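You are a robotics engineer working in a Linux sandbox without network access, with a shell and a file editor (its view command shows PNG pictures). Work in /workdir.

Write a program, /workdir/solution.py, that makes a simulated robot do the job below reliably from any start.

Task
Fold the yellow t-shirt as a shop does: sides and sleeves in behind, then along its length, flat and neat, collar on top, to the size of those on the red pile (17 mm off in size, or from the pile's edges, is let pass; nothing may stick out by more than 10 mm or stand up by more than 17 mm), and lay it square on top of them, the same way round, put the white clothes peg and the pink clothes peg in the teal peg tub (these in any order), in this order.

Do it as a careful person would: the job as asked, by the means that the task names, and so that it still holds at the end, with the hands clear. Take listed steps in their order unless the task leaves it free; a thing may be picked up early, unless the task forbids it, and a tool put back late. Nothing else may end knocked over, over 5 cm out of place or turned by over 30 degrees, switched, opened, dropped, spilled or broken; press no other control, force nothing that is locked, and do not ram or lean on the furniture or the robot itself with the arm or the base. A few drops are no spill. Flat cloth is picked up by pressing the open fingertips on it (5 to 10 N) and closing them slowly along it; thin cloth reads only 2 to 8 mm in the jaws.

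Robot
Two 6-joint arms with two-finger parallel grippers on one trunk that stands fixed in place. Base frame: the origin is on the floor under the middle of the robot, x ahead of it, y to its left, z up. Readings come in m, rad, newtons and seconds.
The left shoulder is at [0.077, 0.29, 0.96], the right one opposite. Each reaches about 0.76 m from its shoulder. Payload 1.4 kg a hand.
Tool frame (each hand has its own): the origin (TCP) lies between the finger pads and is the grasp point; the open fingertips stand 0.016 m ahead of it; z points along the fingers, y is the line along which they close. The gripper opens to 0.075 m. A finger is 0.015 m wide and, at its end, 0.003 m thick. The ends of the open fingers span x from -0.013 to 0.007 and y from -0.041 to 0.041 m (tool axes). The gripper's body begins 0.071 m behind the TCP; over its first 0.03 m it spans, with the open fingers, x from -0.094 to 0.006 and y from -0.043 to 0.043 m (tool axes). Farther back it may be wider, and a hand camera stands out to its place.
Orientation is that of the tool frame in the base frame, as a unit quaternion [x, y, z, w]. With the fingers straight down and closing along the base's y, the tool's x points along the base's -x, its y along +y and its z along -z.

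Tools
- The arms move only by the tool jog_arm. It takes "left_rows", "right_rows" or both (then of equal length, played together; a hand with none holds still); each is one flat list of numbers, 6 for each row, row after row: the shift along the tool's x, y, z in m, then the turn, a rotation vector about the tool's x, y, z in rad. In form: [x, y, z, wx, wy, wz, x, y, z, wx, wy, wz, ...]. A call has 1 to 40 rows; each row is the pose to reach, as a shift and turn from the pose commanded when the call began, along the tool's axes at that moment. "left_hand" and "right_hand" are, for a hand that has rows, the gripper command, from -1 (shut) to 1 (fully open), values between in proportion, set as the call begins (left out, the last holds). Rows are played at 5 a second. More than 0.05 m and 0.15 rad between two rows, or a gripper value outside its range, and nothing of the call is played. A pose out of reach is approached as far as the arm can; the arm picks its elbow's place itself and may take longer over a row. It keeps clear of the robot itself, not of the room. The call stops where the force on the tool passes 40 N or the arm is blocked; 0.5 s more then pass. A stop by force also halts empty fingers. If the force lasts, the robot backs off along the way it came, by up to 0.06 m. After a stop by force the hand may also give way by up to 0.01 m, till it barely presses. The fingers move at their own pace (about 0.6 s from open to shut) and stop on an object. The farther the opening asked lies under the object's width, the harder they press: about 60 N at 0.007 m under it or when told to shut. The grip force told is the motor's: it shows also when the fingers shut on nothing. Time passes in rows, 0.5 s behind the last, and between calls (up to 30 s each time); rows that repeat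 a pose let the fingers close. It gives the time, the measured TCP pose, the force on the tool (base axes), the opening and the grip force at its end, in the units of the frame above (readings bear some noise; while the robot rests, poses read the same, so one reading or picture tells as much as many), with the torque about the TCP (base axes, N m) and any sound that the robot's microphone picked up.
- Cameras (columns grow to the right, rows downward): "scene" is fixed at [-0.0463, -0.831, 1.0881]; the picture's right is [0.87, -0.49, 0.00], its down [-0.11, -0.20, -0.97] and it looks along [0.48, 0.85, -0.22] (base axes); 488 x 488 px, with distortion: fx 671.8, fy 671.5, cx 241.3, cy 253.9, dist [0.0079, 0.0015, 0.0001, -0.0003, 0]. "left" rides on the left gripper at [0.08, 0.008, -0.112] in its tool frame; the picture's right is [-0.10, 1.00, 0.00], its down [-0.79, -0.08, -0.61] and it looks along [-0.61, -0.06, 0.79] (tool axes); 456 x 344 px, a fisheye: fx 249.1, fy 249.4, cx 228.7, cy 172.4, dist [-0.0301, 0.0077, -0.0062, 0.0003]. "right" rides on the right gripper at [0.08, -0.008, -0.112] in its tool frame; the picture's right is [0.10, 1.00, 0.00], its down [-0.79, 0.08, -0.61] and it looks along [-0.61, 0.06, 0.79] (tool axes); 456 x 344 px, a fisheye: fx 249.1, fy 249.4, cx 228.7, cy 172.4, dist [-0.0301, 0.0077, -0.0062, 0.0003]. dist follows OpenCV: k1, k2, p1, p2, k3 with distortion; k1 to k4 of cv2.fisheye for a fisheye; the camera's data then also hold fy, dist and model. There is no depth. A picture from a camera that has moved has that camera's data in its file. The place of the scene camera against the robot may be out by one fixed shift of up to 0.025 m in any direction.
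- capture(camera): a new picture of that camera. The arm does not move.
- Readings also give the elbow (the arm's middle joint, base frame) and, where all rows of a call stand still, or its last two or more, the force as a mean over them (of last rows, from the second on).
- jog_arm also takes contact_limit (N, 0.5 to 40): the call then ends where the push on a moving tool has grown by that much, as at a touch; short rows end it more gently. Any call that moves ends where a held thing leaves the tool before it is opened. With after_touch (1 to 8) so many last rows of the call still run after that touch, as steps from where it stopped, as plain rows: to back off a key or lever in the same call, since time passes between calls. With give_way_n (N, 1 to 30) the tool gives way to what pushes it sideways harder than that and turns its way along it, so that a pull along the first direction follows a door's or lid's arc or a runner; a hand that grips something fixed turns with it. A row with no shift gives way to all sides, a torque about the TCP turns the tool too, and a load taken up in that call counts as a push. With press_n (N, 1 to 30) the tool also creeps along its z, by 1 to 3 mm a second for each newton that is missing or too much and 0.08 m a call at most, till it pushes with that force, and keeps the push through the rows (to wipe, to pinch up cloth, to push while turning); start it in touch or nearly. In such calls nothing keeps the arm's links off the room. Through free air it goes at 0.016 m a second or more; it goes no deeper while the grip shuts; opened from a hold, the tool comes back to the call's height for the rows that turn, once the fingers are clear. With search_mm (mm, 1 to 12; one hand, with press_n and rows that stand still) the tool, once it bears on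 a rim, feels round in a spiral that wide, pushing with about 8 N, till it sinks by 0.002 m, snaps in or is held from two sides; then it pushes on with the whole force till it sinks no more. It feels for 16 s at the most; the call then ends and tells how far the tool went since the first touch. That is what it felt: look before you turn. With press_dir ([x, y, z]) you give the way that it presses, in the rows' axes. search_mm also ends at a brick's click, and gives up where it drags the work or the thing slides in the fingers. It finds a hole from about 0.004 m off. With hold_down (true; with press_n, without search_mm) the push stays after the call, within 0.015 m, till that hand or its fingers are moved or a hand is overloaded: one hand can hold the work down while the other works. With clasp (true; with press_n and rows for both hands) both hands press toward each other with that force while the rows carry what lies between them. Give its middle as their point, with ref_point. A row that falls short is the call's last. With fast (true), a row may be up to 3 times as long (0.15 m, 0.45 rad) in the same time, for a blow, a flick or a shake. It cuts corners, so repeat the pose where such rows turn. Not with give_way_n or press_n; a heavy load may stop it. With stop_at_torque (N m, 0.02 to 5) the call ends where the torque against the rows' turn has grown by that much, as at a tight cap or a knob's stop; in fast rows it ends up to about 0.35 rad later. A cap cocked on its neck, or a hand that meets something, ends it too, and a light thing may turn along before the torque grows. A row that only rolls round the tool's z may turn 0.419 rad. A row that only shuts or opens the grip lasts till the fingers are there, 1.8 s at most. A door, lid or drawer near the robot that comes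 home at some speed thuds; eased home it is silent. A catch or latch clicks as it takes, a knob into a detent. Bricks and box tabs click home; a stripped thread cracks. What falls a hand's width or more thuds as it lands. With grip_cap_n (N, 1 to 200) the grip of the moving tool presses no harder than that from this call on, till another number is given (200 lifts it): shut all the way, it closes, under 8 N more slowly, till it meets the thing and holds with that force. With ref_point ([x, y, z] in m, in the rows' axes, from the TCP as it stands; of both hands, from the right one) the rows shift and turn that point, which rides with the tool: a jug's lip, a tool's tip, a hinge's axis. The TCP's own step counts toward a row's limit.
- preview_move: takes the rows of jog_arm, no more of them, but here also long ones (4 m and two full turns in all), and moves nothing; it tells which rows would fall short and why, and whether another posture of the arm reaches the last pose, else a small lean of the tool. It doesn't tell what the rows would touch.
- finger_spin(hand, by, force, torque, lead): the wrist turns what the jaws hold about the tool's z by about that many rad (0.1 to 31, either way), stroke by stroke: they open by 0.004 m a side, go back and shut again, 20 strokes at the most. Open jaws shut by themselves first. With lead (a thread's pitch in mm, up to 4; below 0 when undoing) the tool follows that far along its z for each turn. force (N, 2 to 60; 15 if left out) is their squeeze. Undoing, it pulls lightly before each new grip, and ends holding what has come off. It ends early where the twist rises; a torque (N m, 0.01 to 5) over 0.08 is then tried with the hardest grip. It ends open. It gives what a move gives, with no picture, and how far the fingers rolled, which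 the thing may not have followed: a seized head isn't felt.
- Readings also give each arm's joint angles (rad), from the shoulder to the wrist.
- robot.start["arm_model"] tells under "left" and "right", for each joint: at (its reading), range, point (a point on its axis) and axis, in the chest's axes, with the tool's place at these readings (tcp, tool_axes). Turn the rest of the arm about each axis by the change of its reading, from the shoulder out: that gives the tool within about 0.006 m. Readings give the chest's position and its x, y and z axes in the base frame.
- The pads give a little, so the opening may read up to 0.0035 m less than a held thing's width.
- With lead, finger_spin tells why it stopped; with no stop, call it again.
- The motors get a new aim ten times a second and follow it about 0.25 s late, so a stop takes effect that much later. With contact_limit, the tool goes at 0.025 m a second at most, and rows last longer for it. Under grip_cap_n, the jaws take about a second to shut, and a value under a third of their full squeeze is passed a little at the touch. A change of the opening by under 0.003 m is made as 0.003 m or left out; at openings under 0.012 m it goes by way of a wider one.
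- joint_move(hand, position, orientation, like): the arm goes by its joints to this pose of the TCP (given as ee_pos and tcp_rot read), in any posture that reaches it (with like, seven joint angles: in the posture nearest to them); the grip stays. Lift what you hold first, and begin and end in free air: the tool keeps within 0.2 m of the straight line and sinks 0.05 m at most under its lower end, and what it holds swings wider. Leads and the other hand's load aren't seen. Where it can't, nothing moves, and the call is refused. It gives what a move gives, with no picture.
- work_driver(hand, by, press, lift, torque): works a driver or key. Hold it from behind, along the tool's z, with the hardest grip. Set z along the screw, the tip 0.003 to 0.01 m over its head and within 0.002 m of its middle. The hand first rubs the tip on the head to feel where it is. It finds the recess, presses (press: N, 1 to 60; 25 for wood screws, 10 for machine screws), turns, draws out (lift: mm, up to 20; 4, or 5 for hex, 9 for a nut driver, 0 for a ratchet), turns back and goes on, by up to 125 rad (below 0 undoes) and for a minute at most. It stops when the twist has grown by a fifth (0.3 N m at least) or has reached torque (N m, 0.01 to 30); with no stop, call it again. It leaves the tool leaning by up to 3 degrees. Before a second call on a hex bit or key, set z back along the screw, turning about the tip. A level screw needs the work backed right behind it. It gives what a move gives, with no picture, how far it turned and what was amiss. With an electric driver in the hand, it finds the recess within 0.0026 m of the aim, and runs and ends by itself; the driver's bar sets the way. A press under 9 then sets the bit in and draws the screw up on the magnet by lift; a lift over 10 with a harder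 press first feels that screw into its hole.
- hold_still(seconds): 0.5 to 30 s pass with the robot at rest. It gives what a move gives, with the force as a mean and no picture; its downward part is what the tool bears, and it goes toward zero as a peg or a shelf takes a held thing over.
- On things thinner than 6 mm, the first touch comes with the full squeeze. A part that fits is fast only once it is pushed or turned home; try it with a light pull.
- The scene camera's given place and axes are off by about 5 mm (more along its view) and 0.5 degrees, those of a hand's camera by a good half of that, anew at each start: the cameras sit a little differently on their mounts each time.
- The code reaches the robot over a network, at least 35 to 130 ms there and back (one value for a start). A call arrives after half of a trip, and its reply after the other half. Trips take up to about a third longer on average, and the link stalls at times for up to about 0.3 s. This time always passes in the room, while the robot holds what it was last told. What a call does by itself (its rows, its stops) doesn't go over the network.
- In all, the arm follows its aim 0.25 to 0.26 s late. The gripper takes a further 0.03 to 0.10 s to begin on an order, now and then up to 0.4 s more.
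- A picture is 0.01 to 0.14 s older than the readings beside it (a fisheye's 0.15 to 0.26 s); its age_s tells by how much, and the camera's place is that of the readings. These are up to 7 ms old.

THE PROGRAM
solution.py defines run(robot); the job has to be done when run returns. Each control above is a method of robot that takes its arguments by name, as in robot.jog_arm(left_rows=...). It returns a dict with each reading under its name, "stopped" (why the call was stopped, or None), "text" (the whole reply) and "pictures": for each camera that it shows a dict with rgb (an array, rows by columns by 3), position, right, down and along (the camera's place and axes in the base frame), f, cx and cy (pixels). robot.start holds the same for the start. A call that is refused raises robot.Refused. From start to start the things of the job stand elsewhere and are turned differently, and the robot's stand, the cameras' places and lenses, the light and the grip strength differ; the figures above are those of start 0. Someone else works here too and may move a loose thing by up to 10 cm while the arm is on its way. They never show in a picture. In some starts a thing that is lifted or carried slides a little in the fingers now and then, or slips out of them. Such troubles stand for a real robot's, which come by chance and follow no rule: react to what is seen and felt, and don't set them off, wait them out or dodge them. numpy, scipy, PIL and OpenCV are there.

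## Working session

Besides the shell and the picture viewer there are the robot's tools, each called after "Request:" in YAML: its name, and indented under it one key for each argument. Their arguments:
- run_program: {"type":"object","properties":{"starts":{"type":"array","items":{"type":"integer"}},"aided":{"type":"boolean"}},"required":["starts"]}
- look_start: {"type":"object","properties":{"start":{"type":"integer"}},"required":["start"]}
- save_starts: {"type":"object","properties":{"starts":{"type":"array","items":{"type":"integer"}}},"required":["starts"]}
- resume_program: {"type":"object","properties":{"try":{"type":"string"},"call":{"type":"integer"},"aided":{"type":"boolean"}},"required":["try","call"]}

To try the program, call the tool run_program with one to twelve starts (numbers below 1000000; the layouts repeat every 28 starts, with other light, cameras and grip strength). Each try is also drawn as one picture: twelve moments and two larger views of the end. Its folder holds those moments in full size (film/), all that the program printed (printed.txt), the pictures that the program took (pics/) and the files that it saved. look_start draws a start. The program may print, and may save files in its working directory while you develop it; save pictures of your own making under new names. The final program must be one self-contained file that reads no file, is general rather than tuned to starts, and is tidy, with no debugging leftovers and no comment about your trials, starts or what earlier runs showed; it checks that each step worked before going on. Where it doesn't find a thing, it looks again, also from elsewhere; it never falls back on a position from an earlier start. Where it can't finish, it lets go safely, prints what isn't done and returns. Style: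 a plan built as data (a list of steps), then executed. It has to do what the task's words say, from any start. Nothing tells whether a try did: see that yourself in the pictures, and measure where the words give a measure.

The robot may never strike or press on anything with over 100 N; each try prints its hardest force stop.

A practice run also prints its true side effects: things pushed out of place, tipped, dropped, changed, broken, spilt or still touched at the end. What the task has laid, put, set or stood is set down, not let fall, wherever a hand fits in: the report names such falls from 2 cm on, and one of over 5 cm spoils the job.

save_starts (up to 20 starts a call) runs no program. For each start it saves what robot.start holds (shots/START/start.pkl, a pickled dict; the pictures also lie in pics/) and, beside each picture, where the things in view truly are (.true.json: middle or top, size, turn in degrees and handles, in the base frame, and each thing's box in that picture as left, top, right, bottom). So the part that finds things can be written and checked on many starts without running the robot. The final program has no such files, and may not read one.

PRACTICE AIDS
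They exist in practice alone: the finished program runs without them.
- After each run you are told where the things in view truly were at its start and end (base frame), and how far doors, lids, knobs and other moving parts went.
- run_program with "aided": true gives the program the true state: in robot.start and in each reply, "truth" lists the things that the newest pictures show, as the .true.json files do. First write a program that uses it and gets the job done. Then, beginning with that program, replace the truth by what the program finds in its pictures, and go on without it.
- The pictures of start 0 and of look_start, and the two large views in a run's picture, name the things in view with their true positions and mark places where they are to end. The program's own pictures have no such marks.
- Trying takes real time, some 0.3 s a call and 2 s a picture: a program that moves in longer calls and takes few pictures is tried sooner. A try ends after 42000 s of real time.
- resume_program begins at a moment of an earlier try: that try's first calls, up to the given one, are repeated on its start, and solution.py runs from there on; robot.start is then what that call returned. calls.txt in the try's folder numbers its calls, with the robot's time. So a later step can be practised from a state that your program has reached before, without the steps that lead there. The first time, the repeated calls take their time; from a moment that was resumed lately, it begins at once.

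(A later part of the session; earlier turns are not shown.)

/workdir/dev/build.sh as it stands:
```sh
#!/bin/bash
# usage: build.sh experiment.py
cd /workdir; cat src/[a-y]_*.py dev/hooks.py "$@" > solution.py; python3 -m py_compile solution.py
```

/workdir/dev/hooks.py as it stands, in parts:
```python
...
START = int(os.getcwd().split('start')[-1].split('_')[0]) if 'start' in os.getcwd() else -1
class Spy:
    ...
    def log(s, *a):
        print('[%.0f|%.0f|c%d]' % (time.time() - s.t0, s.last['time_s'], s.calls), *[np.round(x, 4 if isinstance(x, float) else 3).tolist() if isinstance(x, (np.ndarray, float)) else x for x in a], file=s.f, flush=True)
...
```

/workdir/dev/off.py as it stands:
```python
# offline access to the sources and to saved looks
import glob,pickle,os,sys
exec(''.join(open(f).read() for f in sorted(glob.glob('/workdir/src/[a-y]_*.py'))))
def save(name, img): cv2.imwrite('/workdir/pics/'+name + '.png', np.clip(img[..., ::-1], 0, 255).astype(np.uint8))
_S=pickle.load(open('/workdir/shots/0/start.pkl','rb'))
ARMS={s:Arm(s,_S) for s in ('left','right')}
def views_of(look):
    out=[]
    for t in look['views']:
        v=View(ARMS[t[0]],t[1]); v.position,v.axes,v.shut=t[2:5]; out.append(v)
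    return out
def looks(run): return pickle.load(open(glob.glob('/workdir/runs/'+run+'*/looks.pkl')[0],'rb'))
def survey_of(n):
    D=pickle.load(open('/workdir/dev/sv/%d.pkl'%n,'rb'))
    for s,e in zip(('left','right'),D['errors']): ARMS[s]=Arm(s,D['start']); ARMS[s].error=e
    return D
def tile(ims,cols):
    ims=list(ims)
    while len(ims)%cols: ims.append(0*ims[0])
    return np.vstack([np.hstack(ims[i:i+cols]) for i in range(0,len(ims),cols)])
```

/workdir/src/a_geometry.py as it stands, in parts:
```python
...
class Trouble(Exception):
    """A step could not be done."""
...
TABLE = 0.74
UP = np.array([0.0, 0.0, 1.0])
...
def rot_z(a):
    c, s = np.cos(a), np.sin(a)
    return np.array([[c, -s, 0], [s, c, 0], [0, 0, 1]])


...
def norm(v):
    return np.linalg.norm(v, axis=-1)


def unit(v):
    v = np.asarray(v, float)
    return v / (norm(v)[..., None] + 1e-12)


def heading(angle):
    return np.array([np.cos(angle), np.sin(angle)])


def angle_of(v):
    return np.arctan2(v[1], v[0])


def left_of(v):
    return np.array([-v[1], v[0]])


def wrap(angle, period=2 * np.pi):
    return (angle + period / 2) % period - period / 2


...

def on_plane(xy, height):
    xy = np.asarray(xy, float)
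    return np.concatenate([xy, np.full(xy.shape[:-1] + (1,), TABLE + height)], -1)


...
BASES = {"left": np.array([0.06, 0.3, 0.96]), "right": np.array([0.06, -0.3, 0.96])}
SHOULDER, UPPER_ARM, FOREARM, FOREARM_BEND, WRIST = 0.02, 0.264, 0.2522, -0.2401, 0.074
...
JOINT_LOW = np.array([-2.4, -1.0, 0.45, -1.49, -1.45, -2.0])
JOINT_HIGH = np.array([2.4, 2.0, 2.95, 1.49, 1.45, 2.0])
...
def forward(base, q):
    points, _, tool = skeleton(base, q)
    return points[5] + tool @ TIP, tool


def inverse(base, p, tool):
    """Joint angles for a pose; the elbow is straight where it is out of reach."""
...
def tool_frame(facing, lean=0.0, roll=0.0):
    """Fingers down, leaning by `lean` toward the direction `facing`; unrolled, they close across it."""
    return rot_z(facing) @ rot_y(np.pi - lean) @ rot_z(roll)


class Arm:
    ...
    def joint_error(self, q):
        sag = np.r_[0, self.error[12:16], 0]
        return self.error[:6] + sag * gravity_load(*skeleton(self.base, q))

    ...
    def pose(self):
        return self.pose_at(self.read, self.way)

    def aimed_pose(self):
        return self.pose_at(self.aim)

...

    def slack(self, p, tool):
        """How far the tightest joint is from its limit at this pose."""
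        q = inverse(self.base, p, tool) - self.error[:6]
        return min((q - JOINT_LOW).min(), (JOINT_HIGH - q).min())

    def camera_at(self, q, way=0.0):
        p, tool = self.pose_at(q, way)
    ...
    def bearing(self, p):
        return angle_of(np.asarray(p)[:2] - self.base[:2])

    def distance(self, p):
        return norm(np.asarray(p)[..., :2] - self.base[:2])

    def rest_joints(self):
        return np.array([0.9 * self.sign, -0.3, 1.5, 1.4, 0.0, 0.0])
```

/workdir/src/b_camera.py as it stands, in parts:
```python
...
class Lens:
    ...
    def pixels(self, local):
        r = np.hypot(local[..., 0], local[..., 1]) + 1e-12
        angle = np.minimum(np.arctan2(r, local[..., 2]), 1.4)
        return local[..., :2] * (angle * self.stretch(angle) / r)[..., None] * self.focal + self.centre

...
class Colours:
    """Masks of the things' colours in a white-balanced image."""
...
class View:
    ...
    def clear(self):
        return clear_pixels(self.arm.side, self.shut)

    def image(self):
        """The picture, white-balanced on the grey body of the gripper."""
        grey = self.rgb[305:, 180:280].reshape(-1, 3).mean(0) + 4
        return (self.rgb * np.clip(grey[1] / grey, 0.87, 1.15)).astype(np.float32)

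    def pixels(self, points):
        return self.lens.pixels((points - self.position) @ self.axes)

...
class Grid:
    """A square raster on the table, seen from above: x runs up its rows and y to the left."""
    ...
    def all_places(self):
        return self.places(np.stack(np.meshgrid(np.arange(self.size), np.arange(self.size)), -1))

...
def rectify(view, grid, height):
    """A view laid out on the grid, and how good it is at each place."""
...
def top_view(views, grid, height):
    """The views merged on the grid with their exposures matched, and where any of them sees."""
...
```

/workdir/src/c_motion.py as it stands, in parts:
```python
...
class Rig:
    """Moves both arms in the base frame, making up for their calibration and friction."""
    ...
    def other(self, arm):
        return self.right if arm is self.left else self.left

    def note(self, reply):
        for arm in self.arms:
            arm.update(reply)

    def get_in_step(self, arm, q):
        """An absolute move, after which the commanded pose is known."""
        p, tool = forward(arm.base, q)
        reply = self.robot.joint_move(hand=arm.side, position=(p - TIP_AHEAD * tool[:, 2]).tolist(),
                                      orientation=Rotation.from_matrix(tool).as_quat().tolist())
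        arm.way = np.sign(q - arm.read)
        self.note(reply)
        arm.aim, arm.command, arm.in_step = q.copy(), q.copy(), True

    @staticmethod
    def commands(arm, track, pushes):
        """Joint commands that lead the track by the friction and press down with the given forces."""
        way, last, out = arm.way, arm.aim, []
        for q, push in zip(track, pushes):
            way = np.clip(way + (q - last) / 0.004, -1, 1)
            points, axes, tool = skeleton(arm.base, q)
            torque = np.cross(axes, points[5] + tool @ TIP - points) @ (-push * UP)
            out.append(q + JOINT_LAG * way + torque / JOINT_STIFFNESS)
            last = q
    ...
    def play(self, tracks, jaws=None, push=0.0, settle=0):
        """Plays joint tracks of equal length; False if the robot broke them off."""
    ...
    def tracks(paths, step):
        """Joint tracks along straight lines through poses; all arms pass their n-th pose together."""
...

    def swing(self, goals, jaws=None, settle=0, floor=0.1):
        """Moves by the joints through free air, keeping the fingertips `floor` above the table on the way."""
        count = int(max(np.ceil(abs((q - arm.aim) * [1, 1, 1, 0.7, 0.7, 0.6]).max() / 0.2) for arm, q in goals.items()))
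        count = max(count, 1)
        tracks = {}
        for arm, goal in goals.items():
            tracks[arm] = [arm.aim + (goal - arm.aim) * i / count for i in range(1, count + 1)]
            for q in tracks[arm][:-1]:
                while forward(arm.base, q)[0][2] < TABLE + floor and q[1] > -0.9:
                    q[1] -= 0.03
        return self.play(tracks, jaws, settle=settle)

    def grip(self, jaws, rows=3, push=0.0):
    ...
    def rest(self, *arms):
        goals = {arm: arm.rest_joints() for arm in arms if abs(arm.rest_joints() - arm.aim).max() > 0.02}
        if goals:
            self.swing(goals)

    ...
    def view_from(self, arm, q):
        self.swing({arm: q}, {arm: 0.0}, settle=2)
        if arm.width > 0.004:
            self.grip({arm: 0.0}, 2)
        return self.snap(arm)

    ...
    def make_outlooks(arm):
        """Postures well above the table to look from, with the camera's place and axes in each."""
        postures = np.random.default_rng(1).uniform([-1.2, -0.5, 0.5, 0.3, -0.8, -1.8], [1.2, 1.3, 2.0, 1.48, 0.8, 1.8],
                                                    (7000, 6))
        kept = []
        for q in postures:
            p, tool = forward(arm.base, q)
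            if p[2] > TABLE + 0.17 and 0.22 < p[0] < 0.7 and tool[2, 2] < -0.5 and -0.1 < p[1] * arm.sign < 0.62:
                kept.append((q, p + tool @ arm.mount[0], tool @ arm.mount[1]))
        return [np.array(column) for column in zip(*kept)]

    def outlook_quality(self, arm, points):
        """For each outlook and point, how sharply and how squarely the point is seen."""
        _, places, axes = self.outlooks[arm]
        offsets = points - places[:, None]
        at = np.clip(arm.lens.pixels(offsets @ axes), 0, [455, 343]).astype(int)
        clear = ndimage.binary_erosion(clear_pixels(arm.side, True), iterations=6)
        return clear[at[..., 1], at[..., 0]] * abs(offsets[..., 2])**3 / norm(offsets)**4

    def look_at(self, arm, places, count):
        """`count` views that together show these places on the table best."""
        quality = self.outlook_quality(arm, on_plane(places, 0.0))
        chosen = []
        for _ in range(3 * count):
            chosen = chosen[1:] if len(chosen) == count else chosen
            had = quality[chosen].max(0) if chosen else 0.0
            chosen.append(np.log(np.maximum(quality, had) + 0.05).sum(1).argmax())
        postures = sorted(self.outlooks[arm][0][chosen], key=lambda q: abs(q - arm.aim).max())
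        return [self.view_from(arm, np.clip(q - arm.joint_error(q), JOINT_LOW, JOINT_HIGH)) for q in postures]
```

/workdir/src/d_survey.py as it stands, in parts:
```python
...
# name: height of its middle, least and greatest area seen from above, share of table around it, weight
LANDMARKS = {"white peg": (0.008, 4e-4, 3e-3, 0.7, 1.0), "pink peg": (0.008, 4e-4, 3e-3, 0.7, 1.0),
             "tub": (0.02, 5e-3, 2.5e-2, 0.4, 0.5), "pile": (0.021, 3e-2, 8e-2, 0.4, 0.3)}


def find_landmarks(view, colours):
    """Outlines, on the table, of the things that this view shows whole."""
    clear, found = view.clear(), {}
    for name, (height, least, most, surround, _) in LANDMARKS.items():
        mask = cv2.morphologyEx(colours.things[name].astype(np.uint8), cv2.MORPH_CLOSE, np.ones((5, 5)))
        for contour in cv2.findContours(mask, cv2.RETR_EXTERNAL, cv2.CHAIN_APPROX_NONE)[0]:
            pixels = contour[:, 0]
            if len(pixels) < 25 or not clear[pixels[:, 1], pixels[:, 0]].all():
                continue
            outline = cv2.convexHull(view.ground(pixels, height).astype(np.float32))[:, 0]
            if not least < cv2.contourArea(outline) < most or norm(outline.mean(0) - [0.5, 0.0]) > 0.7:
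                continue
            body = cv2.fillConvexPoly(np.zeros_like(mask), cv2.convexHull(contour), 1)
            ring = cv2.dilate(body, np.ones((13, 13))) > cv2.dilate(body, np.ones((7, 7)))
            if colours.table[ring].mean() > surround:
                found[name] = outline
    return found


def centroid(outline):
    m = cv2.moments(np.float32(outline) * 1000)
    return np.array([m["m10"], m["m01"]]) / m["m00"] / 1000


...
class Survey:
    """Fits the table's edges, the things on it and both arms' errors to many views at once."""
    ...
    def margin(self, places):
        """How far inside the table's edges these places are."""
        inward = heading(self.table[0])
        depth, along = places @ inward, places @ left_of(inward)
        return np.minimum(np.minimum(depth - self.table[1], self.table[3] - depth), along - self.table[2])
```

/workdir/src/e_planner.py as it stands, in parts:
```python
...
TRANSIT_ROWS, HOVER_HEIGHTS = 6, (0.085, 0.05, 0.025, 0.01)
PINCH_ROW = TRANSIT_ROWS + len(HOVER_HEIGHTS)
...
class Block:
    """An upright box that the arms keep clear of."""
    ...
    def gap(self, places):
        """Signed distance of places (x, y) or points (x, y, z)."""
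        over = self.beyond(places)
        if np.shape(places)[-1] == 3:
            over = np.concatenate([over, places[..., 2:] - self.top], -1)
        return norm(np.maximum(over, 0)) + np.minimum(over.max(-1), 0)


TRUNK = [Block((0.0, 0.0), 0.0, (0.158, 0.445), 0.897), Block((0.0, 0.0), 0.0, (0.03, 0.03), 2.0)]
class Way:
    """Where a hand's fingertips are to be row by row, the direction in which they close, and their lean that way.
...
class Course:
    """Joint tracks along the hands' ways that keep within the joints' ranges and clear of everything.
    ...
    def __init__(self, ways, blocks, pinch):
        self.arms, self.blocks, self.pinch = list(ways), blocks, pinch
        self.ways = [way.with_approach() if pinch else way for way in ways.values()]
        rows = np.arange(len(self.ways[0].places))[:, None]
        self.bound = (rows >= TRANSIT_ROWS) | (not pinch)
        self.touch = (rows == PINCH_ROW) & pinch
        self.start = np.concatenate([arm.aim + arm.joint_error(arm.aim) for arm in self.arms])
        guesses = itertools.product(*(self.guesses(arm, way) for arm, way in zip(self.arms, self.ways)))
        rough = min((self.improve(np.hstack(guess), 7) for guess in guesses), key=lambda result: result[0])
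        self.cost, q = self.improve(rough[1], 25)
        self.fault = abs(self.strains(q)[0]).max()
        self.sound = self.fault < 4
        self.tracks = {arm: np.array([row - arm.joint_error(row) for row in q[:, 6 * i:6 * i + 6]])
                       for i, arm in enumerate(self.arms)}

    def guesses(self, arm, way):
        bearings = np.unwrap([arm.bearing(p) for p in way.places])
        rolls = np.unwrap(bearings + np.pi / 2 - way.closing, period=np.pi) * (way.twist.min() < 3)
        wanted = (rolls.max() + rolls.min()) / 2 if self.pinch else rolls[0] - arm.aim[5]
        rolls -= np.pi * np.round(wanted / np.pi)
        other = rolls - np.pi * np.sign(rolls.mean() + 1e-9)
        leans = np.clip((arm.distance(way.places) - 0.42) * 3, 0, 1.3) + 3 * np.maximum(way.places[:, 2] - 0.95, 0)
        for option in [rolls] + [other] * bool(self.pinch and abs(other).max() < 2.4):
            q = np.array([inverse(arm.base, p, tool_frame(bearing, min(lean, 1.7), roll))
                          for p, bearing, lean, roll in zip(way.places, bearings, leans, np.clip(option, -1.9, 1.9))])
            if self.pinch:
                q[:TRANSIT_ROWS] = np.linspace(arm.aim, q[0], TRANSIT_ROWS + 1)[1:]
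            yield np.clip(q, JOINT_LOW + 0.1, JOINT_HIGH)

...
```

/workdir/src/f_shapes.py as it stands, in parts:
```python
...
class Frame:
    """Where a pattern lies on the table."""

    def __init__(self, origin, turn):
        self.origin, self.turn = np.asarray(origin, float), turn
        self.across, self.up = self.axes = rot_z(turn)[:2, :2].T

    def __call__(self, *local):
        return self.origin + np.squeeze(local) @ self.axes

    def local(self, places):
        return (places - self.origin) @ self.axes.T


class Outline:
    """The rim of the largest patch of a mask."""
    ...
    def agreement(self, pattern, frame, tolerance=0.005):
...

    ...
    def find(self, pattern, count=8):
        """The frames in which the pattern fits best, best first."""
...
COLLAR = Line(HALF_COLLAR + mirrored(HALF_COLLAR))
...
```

```bash
cd /workdir && python3 - <<'EOF'
import re
p='src/d_survey.py'; s=open(p).read()
s=s.replace('"white peg": (0.008,','"white peg": (0.0115,').replace('"pink peg": (0.008,','"pink peg": (0.0075,').replace('"tub": (0.02,','"tub": (0.023,')
s=s.replace('def find_landmarks(view, colours):','def find_landmarks(view, colours, strictness=1.0):').replace('colours.table[ring].mean() > surround:','colours.table[ring].mean() > surround * strictness:')
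open(p,'w').write(s)
EOF
cat > /tmp/f.py <<'EOF'
exec(open('/workdir/dev/off.py').read())
ims=[]
for n in (2,5,6,11,13,18,19,22):
    D=survey_of(n); g=Grid((.45,.15),.75,.005); seen=0; bare=0; P=on_plane(g.all_places(),0)
    for v in views_of(D):
        c=Colours(v.image()); known=np.any([c.table,c.shirt,*c.things.values()],0); at=v.pixels(P).astype(np.float32)
        seen=seen+cv2.remap(np.float32(v.clear()),at,None,0); bare=bare+cv2.remap(np.float32(v.clear()&c.table),at,None,0)
    im,_=top_view(views_of(D),g,0); im=im*1.3
    im[(bare<.3*seen)]*=[2,.6,.6]; ims.append(im)
save('tmp',cv2.resize(tile(ims,4),None,fx=1.4,fy=1.4))
# reach table
b=BASES['left']
for phi in np.radians([0,15,30,45,60,75,90]):
    row=[]
    for sgn in (1,-1):
      for lim in (.5,.7):
        ok=[]
        for r in np.arange(.1,.8,.005):
            for lean in np.linspace(-lim,lim,29):
              for flip in (0,np.pi):
                q=inverse(b,np.array([b[0]+r,b[1],TABLE]),tool_frame(sgn*phi,lean,flip))
                if (q>JOINT_LOW).all() and (q<JOINT_HIGH).all() and q[2]>.7: ok.append(r)
        row.append((round(min(ok),3),round(max(ok),3)) if ok else None)
    print(round(np.degrees(phi)),*[tuple(map(float,x)) for x in row])
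EOF
python3 /tmp/f.py
```

```text
0 (0.1, 0.605) (0.1, 0.65) (0.1, 0.605) (0.1, 0.65)
15 (0.1, 0.6) (0.1, 0.645) (0.1, 0.6) (0.1, 0.645)
30 (0.1, 0.59) (0.1, 0.635) (0.1, 0.59) (0.1, 0.635)
45 (0.1, 0.58) (0.1, 0.61) (0.1, 0.58) (0.1, 0.61)
60 (0.1, 0.585) (0.1, 0.595) (0.1, 0.585) (0.1, 0.595)
75 (0.1, 0.54) (0.1, 0.54) (0.1, 0.54) (0.1, 0.54)
90 (0.1, 0.52) (0.1, 0.52) (0.1, 0.52) (0.1, 0.52)
```

View /workdir/pics/tmp.png

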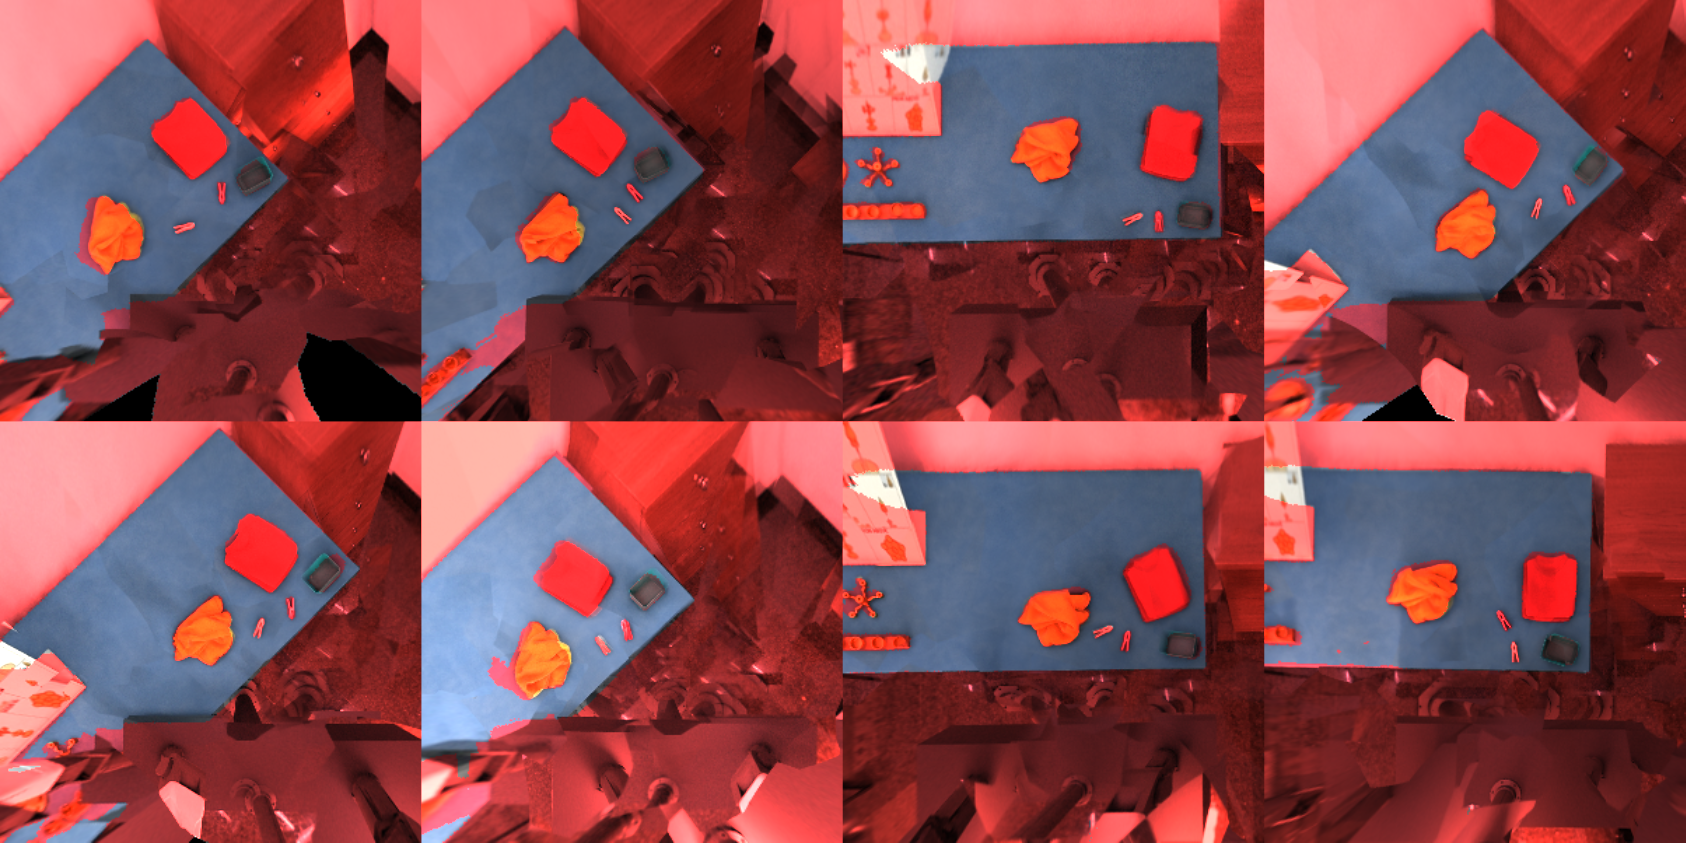

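```bash
cd /workdir && python3 - <<'EOF'
def sub(p,a,b):
    s=open(p).read(); assert a in s,(p,a); open(p,'w').write(s.replace(a,b))
sub('src/a_geometry.py','[0.9 * self.sign, -0.3','[0.65 * self.sign, -0.3')
sub('src/a_geometry.py','''def on_plane(''','''def disc(centre, radius):
    """Places spread evenly over a disc."""
    index = np.arange(80) + 0.5
    return centre + (heading(2.4 * index) * radius * np.sqrt(index / 80)).T


def on_plane(''')
sub('src/a_geometry.py','''    def slack(self, p, tool):
        """How far the tightest joint is from its limit at this pose."""
        q = inverse(self.base, p, tool) - self.error[:6]
        return min((q - JOINT_LOW).min(), (JOINT_HIGH - q).min())

''','')
sub('src/a_geometry.py','''        return angle_of(np.asarray(p)[:2] - self.base[:2])
''','''        return angle_of((np.asarray(p)[..., :2] - self.base[:2]).T)
''')
sub('src/a_geometry.py','''    def rest_joints(self):''','''    def spare_reach(self, places, height):
        """Roughly how much farther the fingertips could go."""
        return 0.77 - np.hypot(self.distance(places) - SHOULDER, (TABLE + height - self.base[2]) * 1.1)

    def spare_pinch(self, places, closing, twist):
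        """The same with both fingertips on the table, closing within `twist` of a direction."""
        askew = abs(wrap(closing - self.bearing(places) - np.pi / 2, np.pi))
        return 0.52 + 0.13 * np.cos(np.maximum(askew - twist, 0)) - self.distance(places)

    def rest_joints(self):''')
sub('src/c_motion.py','p[1] * arm.sign < 0.62','p[1] * arm.sign < 0.48')
sub('src/c_motion.py','''        quality = self.outlook_quality(arm, on_plane(places, 0.0))
        chosen = []''','''        self.rest(self.other(arm))
        quality = self.outlook_quality(arm, on_plane(places, 0.0))
        chosen = []''')
s=open('src/c_motion.py').read().rstrip()+'''

    def look_round(self, arm, places, count):
        """Views of these places from `count` different sides, taken as they are asked for."""
        self.rest(self.other(arm))
        postures, cameras, _ = self.outlooks[arm]
        merit = np.log(self.outlook_quality(arm, on_plane(places, 0.02)) + 0.05).sum(1)
        for _ in range(count):
            best = merit.argmax()
            merit[norm(cameras - cameras[best]) < 0.09] = -np.inf
            yield self.view_from(arm, np.clip(postures[best] - arm.joint_error(postures[best]), JOINT_LOW, JOINT_HIGH))

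    def by_distance(self, place):
        return sorted(self.arms, key=lambda arm: arm.distance(place))


'''
open('src/c_motion.py','w').write(s)
s=open('src/f_shapes.py').read().rstrip()+'''


class Packet:
    """The rectangle that a folded shirt fills, from its outline and roughly its turn."""

    def __init__(self, outline, turn):
        for _ in range(4):
            askew = wrap(angle_of(outline.normals.T) - turn, np.pi / 2)
            straight = (abs(askew) < 0.25) & (Frame(outline.centre, turn).local(outline.points)[:, 1] < 0.07)
            turn += askew[straight].sum() / (straight.sum() + 1)
        frame = Frame(outline.centre, turn)
        x, y = frame.local(outline.points).T
        left, right = (np.median(x[(abs(y) < 0.06) & (side * x > 0)]) for side in (-1, 1))
        fold, top = np.median(y[(abs(x) < 0.05) & (y < 0)]), (y[x < 0].max() + y[x > 0].max()) / 2
        self.frame = Frame(frame((left + right) / 2, (fold + top) / 2), turn)
        self.size = np.array([right - left, top - fold])


'''
open('src/f_shapes.py','w').write(s)
sub('src/f_shapes.py','''    """Where a pattern lies on the table."""

    def __init__(self, origin, turn):
        self.origin, self.turn = np.asarray(origin, float), turn
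        self.across, self.up = self.axes = rot_z(turn)[:2, :2].T

    def __call__(self, *local):
        return self.origin + np.squeeze(local) @ self.axes
''','''    """Where a pattern lies on the table, or many such places at once."""

    def __init__(self, origin, turn):
        self.origin, self.turn = np.asarray(origin, float), turn
        self.across, self.up = self.axes = np.array([heading(turn).T, heading(turn + np.pi / 2).T])

    def __call__(self, *local):
        local = np.squeeze(local)
        return self.origin + local[..., :1] * self.across + local[..., 1:] * self.up

    def __getitem__(self, index):
        return Frame(self.origin[index], self.turn[index])
''')
EOF
cat > src/g_scene.py <<'EOF'
# ---------------------------------------------------------------- the things on the table

PEGS = ("white peg", "pink peg")
SIZES = {"white peg": (0.07, 0.021, 0.016), "pink peg": (0.07, 0.021, 0.016), "tub": (0.11, 0.075, 0.04)}
FOLDED, PILE_HEIGHT = np.array([0.189, 0.229]), 0.042


def long_axis(outline):
    m = cv2.moments(np.float32(outline) * 1000)
    return np.arctan2(2 * m["mu11"], m["mu20"] - m["mu02"]) / 2


def shared_outline(views, grid, height, colour):
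    """The outline, at this height, of what has the colour in every view that sees it."""
    mask, seen = True, False
    for view in views:
        image, quality = rectify(view, grid, height)
        mask, seen = mask & (colour(Colours(image)) | (quality <= 0)), seen | (quality > 0)
    mask = ndimage.binary_opening(mask & seen, iterations=2)
    if mask.sum() * grid.cell**2 < 0.002:
        raise Trouble("a thing is not where it was seen before")
    return Outline(mask, grid)


class Scene:
    """Where the things lie, and where the table is free."""

    def __init__(self, rig):
        self.rig, self.survey = rig, Survey(rig)
        self.things = {}
        self.pile = self.heap = None

    def explore(self):
        self.survey.run()
        self.map_table()
        self.find_pile()
        for name in SIZES:
            self.locate(name)

    def map_table(self):
        """Finds the shirt, and beyond it where the table's other things begin."""
        grid = Grid((0.45, 0.25), 0.75, 0.01)
        places = grid.all_places()[self.survey.margin(grid.all_places()) > 0.03]
        counts = np.zeros((len(places), 3))
        for view in self.survey.views:
            colours = Colours(view.image())
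            masks = np.dstack([view.clear(), colours.table, colours.shirt]) & view.clear()[..., None]
            at = np.clip(view.pixels(on_plane(places, 0.0)), 0, [455, 343]).astype(int)
            counts += masks[at[:, 1], at[:, 0]]
        seen, bare, yellow = counts.T
        shirt = (yellow > 0.5 * seen) & (yellow > 3)
        if not shirt.any():
            raise Trouble("the yellow shirt is not in sight")
        self.heap = np.median(places[shirt], axis=0)
        table = Frame(self.heap, self.survey.table[0])
        along = table.local(places)[:, 1]
        taken = np.sort(np.r_[along[(bare < 0.3 * seen) & (along > 0.3) & (places[:, 0] > 0.22)], [0.7] * 9])
        self.things["others"] = Block(table(0.0, taken[8] + 0.49), table.turn, (1.0, 0.5), TABLE + 0.3)

    def find_pile(self):
        place = self.survey.places["pile"]
        for arm in self.rig.by_distance(place):
            views = self.rig.look_round(arm, disc(place, 0.17), 3)
            outline = shared_outline(views, Grid(place, 0.2, 0.001), 0.025, lambda colours: colours.things["pile"])
            collar = outline.find(COLLAR)[0]
            if outline.agreement(COLLAR, collar, 0.003) > 0.75:
                self.pile = Frame(Packet(outline, collar.turn).frame.origin, collar.turn)
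                self.things["pile"] = Block(self.pile.origin, collar.turn, FOLDED / 2, TABLE + PILE_HEIGHT)
                return
        raise Trouble("the collar of the red pile is not to be seen")

    def sightings(self, name, place):
        for radius in (0.07, 0.3):
            for arm in self.rig.by_distance(place):
                for view in self.rig.look_round(arm, disc(place, radius), 3):
                    outline = find_landmarks(view, Colours(view.image()), 0.6).get(name)
                    if outline is not None and self.survey.margin(centroid(outline)) > -0.01:
                        yield outline

    def locate(self, name):
        """Looks for a peg or the tub, first where it last was, till it is seen from close by."""
        for _ in range(4):
            last = self.survey.places[name]
            outline = next(self.sightings(name, last), None)
            if outline is None:
                break
            place = self.survey.places[name] = centroid(outline)
            if norm(place - last) < 0.03:
                size = np.array(SIZES[name])
                self.things[name] = Block(place, long_axis(outline), size[:2] / 2, TABLE + size[2])
                return self.things[name]
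        raise Trouble(f"the {name} is not to be seen")

    def blocks(self, *but):
        return [block for name, block in self.things.items() if name not in but]

    def room(self, places, *but):
        """How far these places are from the table's edges, the robot and the things."""
        return np.min([self.survey.margin(places)] + [block.gap(places) for block in self.blocks(*but) + TRUNK[:1]], 0)

    def spots(self, step, turns):
        """Frames all over the table."""
        places = Grid((0.45, 0.1), 0.65, step).all_places().reshape(-1, 2)
        places = places[(self.survey.margin(places) > 0) & (self.things["others"].gap(places) > 0)]
        return Frame(np.repeat(places, len(turns), 0), np.tile(turns, len(places)))


EOF
cat > src/h_hands.py <<'EOF'
# ---------------------------------------------------------------- taking hold and letting go

HOLDS_CLOTH = 0.0008


def worry(margin, scale=0.02):
    """A cost that is 1 with no margin left and fades as the margin grows."""
    return np.logaddexp(0, -margin / scale)**2 / np.log(2)**2


def ways_through(stations, step, tilt=0.8):
    """Ways through stations (x, y, height, closing, twist, lean); all hands pass their n-th station together."""
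    stations = {arm: np.array(rows, float) for arm, rows in stations.items()}
    lengths = np.max([norm(np.diff(rows * [1, 1, 1, 0.06, 0, 0.08], axis=0)) for rows in stations.values()], 0)
    along = np.r_[0, np.cumsum((lengths + 1e-6) / step)]
    marks = np.linspace(0, along[-1], int(np.ceil(along[-1])) + 1)
    ways = {}
    for arm, rows in stations.items():
        x, y, height, closing, twist, lean = (np.interp(marks, along, column) for column in rows.T)
        ways[arm] = Way(np.c_[x, y, TABLE + height], closing, twist, lean, tilt)
    return ways


class Hands:
    """Pinches, carries and lets go."""

    def __init__(self, rig, scene):
        self.rig, self.scene = rig, scene

    def plan(self, options, *but):
        """The course for the first of these sets of ways that the arms can follow, or None."""
        for ways in options:
            course = Course(ways, self.scene.blocks(*but), True)
            if course.sound:
                return course
        return None

    def pinch(self, course, opening, force, least):
        """Sets the open fingertips down, presses and shuts them; True if each hand then holds `least` or more."""
        rig, arms = self.rig, course.arms
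        rig.rest(*(arm for arm in rig.arms if arm not in arms))
        descent = np.r_[TRANSIT_ROWS + 1:PINCH_ROW + 1, PINCH_ROW, PINCH_ROW]
        pushes = force * np.r_[np.zeros(len(descent) - 2), 0.4, 1.0]
        if (rig.play(course.part(np.r_[:TRANSIT_ROWS + 1]), dict.fromkeys(arms, opening))
                and rig.play(course.part(descent), push=pushes)
                and rig.play(course.part([PINCH_ROW] * 3), dict.fromkeys(arms, 0.0), force)
                and min(arm.width for arm in arms) >= least):
            return True
        self.let_go(arms, opening)
        return False

    def follow(self, course):
        """Goes on from the pinch to the course's end; True if all hands still hold there."""
        row = PINCH_ROW
        for _ in range(3):
            arrived = self.rig.play(course.part(np.r_[min(row + 1, course.length - 1):course.length]))
            if min(arm.width for arm in course.arms) < HOLDS_CLOTH:
                break
            if arrived:
                return True
            row += sum(norm(track[row:] - arm.read) for arm, track in course.tracks.items()).argmin()
        return False

    def go(self, ways, jaws=None):
        return self.rig.play(Course(ways, self.scene.blocks(*PEGS), False).tracks, jaws)

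    def let_go(self, arms, opening):
        """Opens the fingers and draws them back along themselves and up."""
        ways = {}
        for arm in arms:
            p, tool = arm.aimed_pose()
            back, rise = [0, 0, 0.006, 0.02, 0.04, 0.05], [0, 0, 0, 0.002, 0.015, 0.06]
            ways[arm] = Way(p - np.outer(back, tool[:, 2]) + np.outer(rise, UP), angle_of(tool[:, 1]), 0.2,
                            np.arcsin(tool[2, 1]))
        self.go(ways, dict.fromkeys(arms, opening))
        for arm in arms:
            if not arm.in_step:
                self.rig.recover(arm)


EOF
cat > src/k_pegs.py <<'EOF'
# ---------------------------------------------------------------- the pegs

class Pegs:
    """Moves the clothes pegs out of the shirt's way, and later into their tub."""

    def __init__(self, rig, scene, hands):
        self.rig, self.scene, self.hands = rig, scene, hands

    def ways(self, arm, peg, place, turn, height):
        closing = peg.turn + np.pi / 2
        swing = arm.bearing(place) - arm.bearing(peg.centre)
        final = closing + swing + wrap(turn - peg.turn - swing, np.pi)
        between = np.linspace(peg.centre, place, 12)
        clear = min(self.scene.things[name].gap(between).min() for name in ("pile", "tub")) > 0.045
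        travel = 0.03 if clear else 0.065
        return ways_through({arm: [(*peg.centre, 0.0, closing, 0.06, 0), (*peg.centre, travel, closing, 0.3, 0),
                                   (*place, travel, final, 0.15, 0), (*place, height, final, 0.1, 0)]},
                            np.array([0.02, 0.035, 0.013]), 0.4)

    def shift(self, name, options):
        """Takes the peg along the first of the ways that can be followed; True if it was set down at its end."""
        course = self.hands.plan(options, name)
        if course is None:
            raise Trouble(f"the {name} is out of reach")
        if not self.hands.pinch(course, 0.045, 0.0, 0.006):
            return False
        arrived = self.hands.follow(course)
        arm = course.arms[0]
        self.scene.survey.places[name] = arm.pose()[0][:2]
        self.hands.let_go([arm], max(arm.width, 0.014) + 0.012)
        return arrived

    def parking(self, name, peg):
        """Ways to the free spots that are farthest from the shirt's side of the table."""
        scene = self.scene
        spots = scene.spots(0.01, np.arange(0, np.pi, 0.2))
        along = spots.origin @ left_of(heading(scene.survey.table[0]))
        cost = 12 * along + sum(worry(scene.room(spots(x, y), name) - 0.008, 0.008)
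                                for x, y in ((-0.04, 0), (0.04, 0), (0, -0.035), (0, 0.035)))
        cost += worry(scene.survey.margin(spots.origin) - 0.04, 0.008)
        for arm in sorted(self.rig.arms, key=lambda arm: arm.distance(scene.things["tub"].centre)):
            costs = cost + worry(arm.spare_pinch(spots.origin, spots.turn + np.pi / 2, 0.0) - 0.01, 0.01)
            for _ in range(4):
                spot = spots[costs.argmin()]
                costs[(norm(spots.origin - spot.origin) < 0.03) & (abs(spots.turn - spot.turn) < 0.7)] = np.inf
                yield self.ways(arm, peg, spot.origin, spot.turn, 0.002)

    def clear_away(self, name):
        """Lays the peg down beside the pile or the tub."""
        for _ in range(4):
            moved = self.shift(name, self.parking(name, self.scene.locate(name)))
            self.scene.locate(name)
            if moved:
                return
        raise Trouble(f"the {name} could not be moved aside")

    def into_tub(self, name, peg, tub):
        """Ways into the peg's half of the tub, the deepest first."""
        inside = Frame(tub.centre, wrap(tub.turn - self.scene.tub_turn, np.pi) + self.scene.tub_turn)
        half = inside(0.0, 0.011 if name == PEGS[0] else -0.011)
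        for height in (0.01, 0.02, 0.035, 0.05):
            for arm in self.rig.by_distance(tub.centre):
                nearer = inside(np.clip(inside.local(arm.base[:2]), [-0.012, -0.008], [0.012, 0.008]))
                for place in (half, nearer):
                    yield self.ways(arm, peg, place, tub.turn, height)

    def put_in_tub(self, name):
        for _ in range(5):
            tub, peg = self.scene.locate("tub"), self.scene.locate(name)
            if self.shift(name, self.into_tub(name, peg, tub)):
                del self.scene.things[name]
                return
        raise Trouble(f"the {name} could not be put into the tub")


EOF
python3 - <<'EOF'
def sub(p,a,b):
    s=open(p).read(); assert a in s,(p,a); open(p,'w').write(s.replace(a,b))
sub('/workdir/src/e_planner.py','''    def guesses(self, arm, way):''','''    def part(self, rows):
        return {arm: track[rows] for arm, track in self.tracks.items()}

    def guesses(self, arm, way):''')
sub('/workdir/src/e_planner.py','''        rows = np.arange(len(self.ways[0].places))[:, None]
''','''        self.length = len(self.ways[0].places)
        rows = np.arange(self.length)[:, None]
''')
sub('/workdir/src/c_motion.py','''    @staticmethod
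    def commands(''','''    def recover(self, arm):
        """After a call that broke off: up into free air and back in step."""
        p, tool = forward(arm.base, arm.read)
        away = 0.04 * UP * (p[2] < TABLE + 0.12) + 0.02 * unit(forward(arm.base, arm.rest_joints())[0] - p)
        self.note(self.robot.jog_arm(**{arm.side + "_rows": [float(x) for share in (0.7, 1.4)
                                                             for x in (*(share * tool.T @ away), 0, 0, 0)]}))
        for q in (np.clip(arm.read, JOINT_LOW + 0.05, JOINT_HIGH - 0.05), arm.rest_joints()):
            try:
                return self.get_in_step(arm, q)
            except self.robot.Refused:
                continue
        raise Trouble(f"the {arm.side} arm is stuck")

    @staticmethod
    def commands(''')
s=open('/workdir/src/c_motion.py').read()
a=s.index('    @staticmethod\n    def tracks('); b=s.index('    def swing(')
s=s[:a]+s[b:]
s=s.replace('''        return self.play(tracks, jaws, settle=settle)
''','''        if not self.play(tracks, jaws, settle=settle):
            for arm in goals:
                self.recover(arm)
''')
open('/workdir/src/c_motion.py','w').write(s)
EOF
cat > dev/spyon.py <<'EOF'
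SPY = None
def L(*a): SPY.log(*a)
def watch(cls, name, tell):
    old = getattr(cls, name)
    def new(self, *a, **k):
        r = old(self, *a, **k); tell(self, r, *a, **k); return r
    setattr(cls, name, new)
def pack(V): return [(v.arm.side, v.rgb, v.position, v.axes, v.shut, v.q, v.way) for v in V]
def mm(arms): return [round(a.width * 1000, 1) for a in arms]
watch(Course, '__init__', lambda s, r, *a: (s.pinch or not s.sound) and L('  course', ''.join(a.side[0] for a in s.arms), s.length, round(s.cost), round(s.fault, 1)))
watch(Hands, 'pinch', lambda s, r, c, *a: L('  pinch', r, mm(c.arms), [((a.pose()[0] - w.places[PINCH_ROW]) * 1000).round().tolist() for a, w in zip(c.arms, c.ways)]))
watch(Hands, 'follow', lambda s, r, c: L('  follow', r, mm(c.arms), [((a.pose()[0] - w.places[-1]) * 1000).round().tolist() for a, w in zip(c.arms, c.ways)]))
watch(Rig, 'recover', lambda s, r, a: L('  RECOVER', a.side))
watch(Scene, 'locate', lambda s, r, n: L('  at', n, r.centre, round(r.turn, 2)))
def keep_scene(sc):
    sv = sc.survey; pickle.dump(dict(errors=[a.error for a in sc.rig.arms], table=sv.table, places=sv.places, heap=sc.heap, pile=(sc.pile.origin, sc.pile.turn), things={k: vars(b) for k, b in sc.things.items()}), open('/workdir/dev/scene/%d.pkl' % START, 'wb'))
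def load_scene(sc, n):
    D = pickle.load(open('/workdir/dev/scene/%d.pkl' % n, 'rb')); sc.rig.left.error, sc.rig.right.error = D['errors']; sc.survey.table, sc.survey.places, sc.heap = D['table'], D['places'], D['heap']
    sc.pile = Frame(*D['pile']); sc.things = {k: Block(**b) for k, b in D['things'].items()}
EOF
mkdir -p dev/scene
cat > dev/x18.py <<'EOF'
def run(robot):
    global SPY
    SPY = Spy(robot); rig = Rig(SPY); sc = Scene(rig); pegs = Pegs(rig, sc, Hands(rig, sc))
    sc.explore(); keep_scene(sc); sc.tub_turn = sc.things['tub'].turn; L('survey', sc.survey.fit, sc.survey.table)
    def shot(n):
        c = sc.things['tub'].centre; save('look%d' % n, top_view(list(rig.look_round(rig.by_distance(c)[0], disc(c, .07), 1)), Grid(c, .2 if n == 0 else .08, .001 if n == 0 else .0004), .015)[0])
    try:
        for n in sorted(PEGS, key=lambda n: sc.things[n].centre @ left_of(heading(sc.survey.table[0]))): pegs.clear_away(n)
    except Trouble as e: L('TROUBLE', e)
    keep_scene(sc); shot(0)
    for n in PEGS:
        try: pegs.put_in_tub(n)
        except Trouble as e: L('TROUBLE', e)
    shot(1)
EOF
bash dev/build.sh dev/spyon.py dev/x18.py
```

```text
(no output)
```

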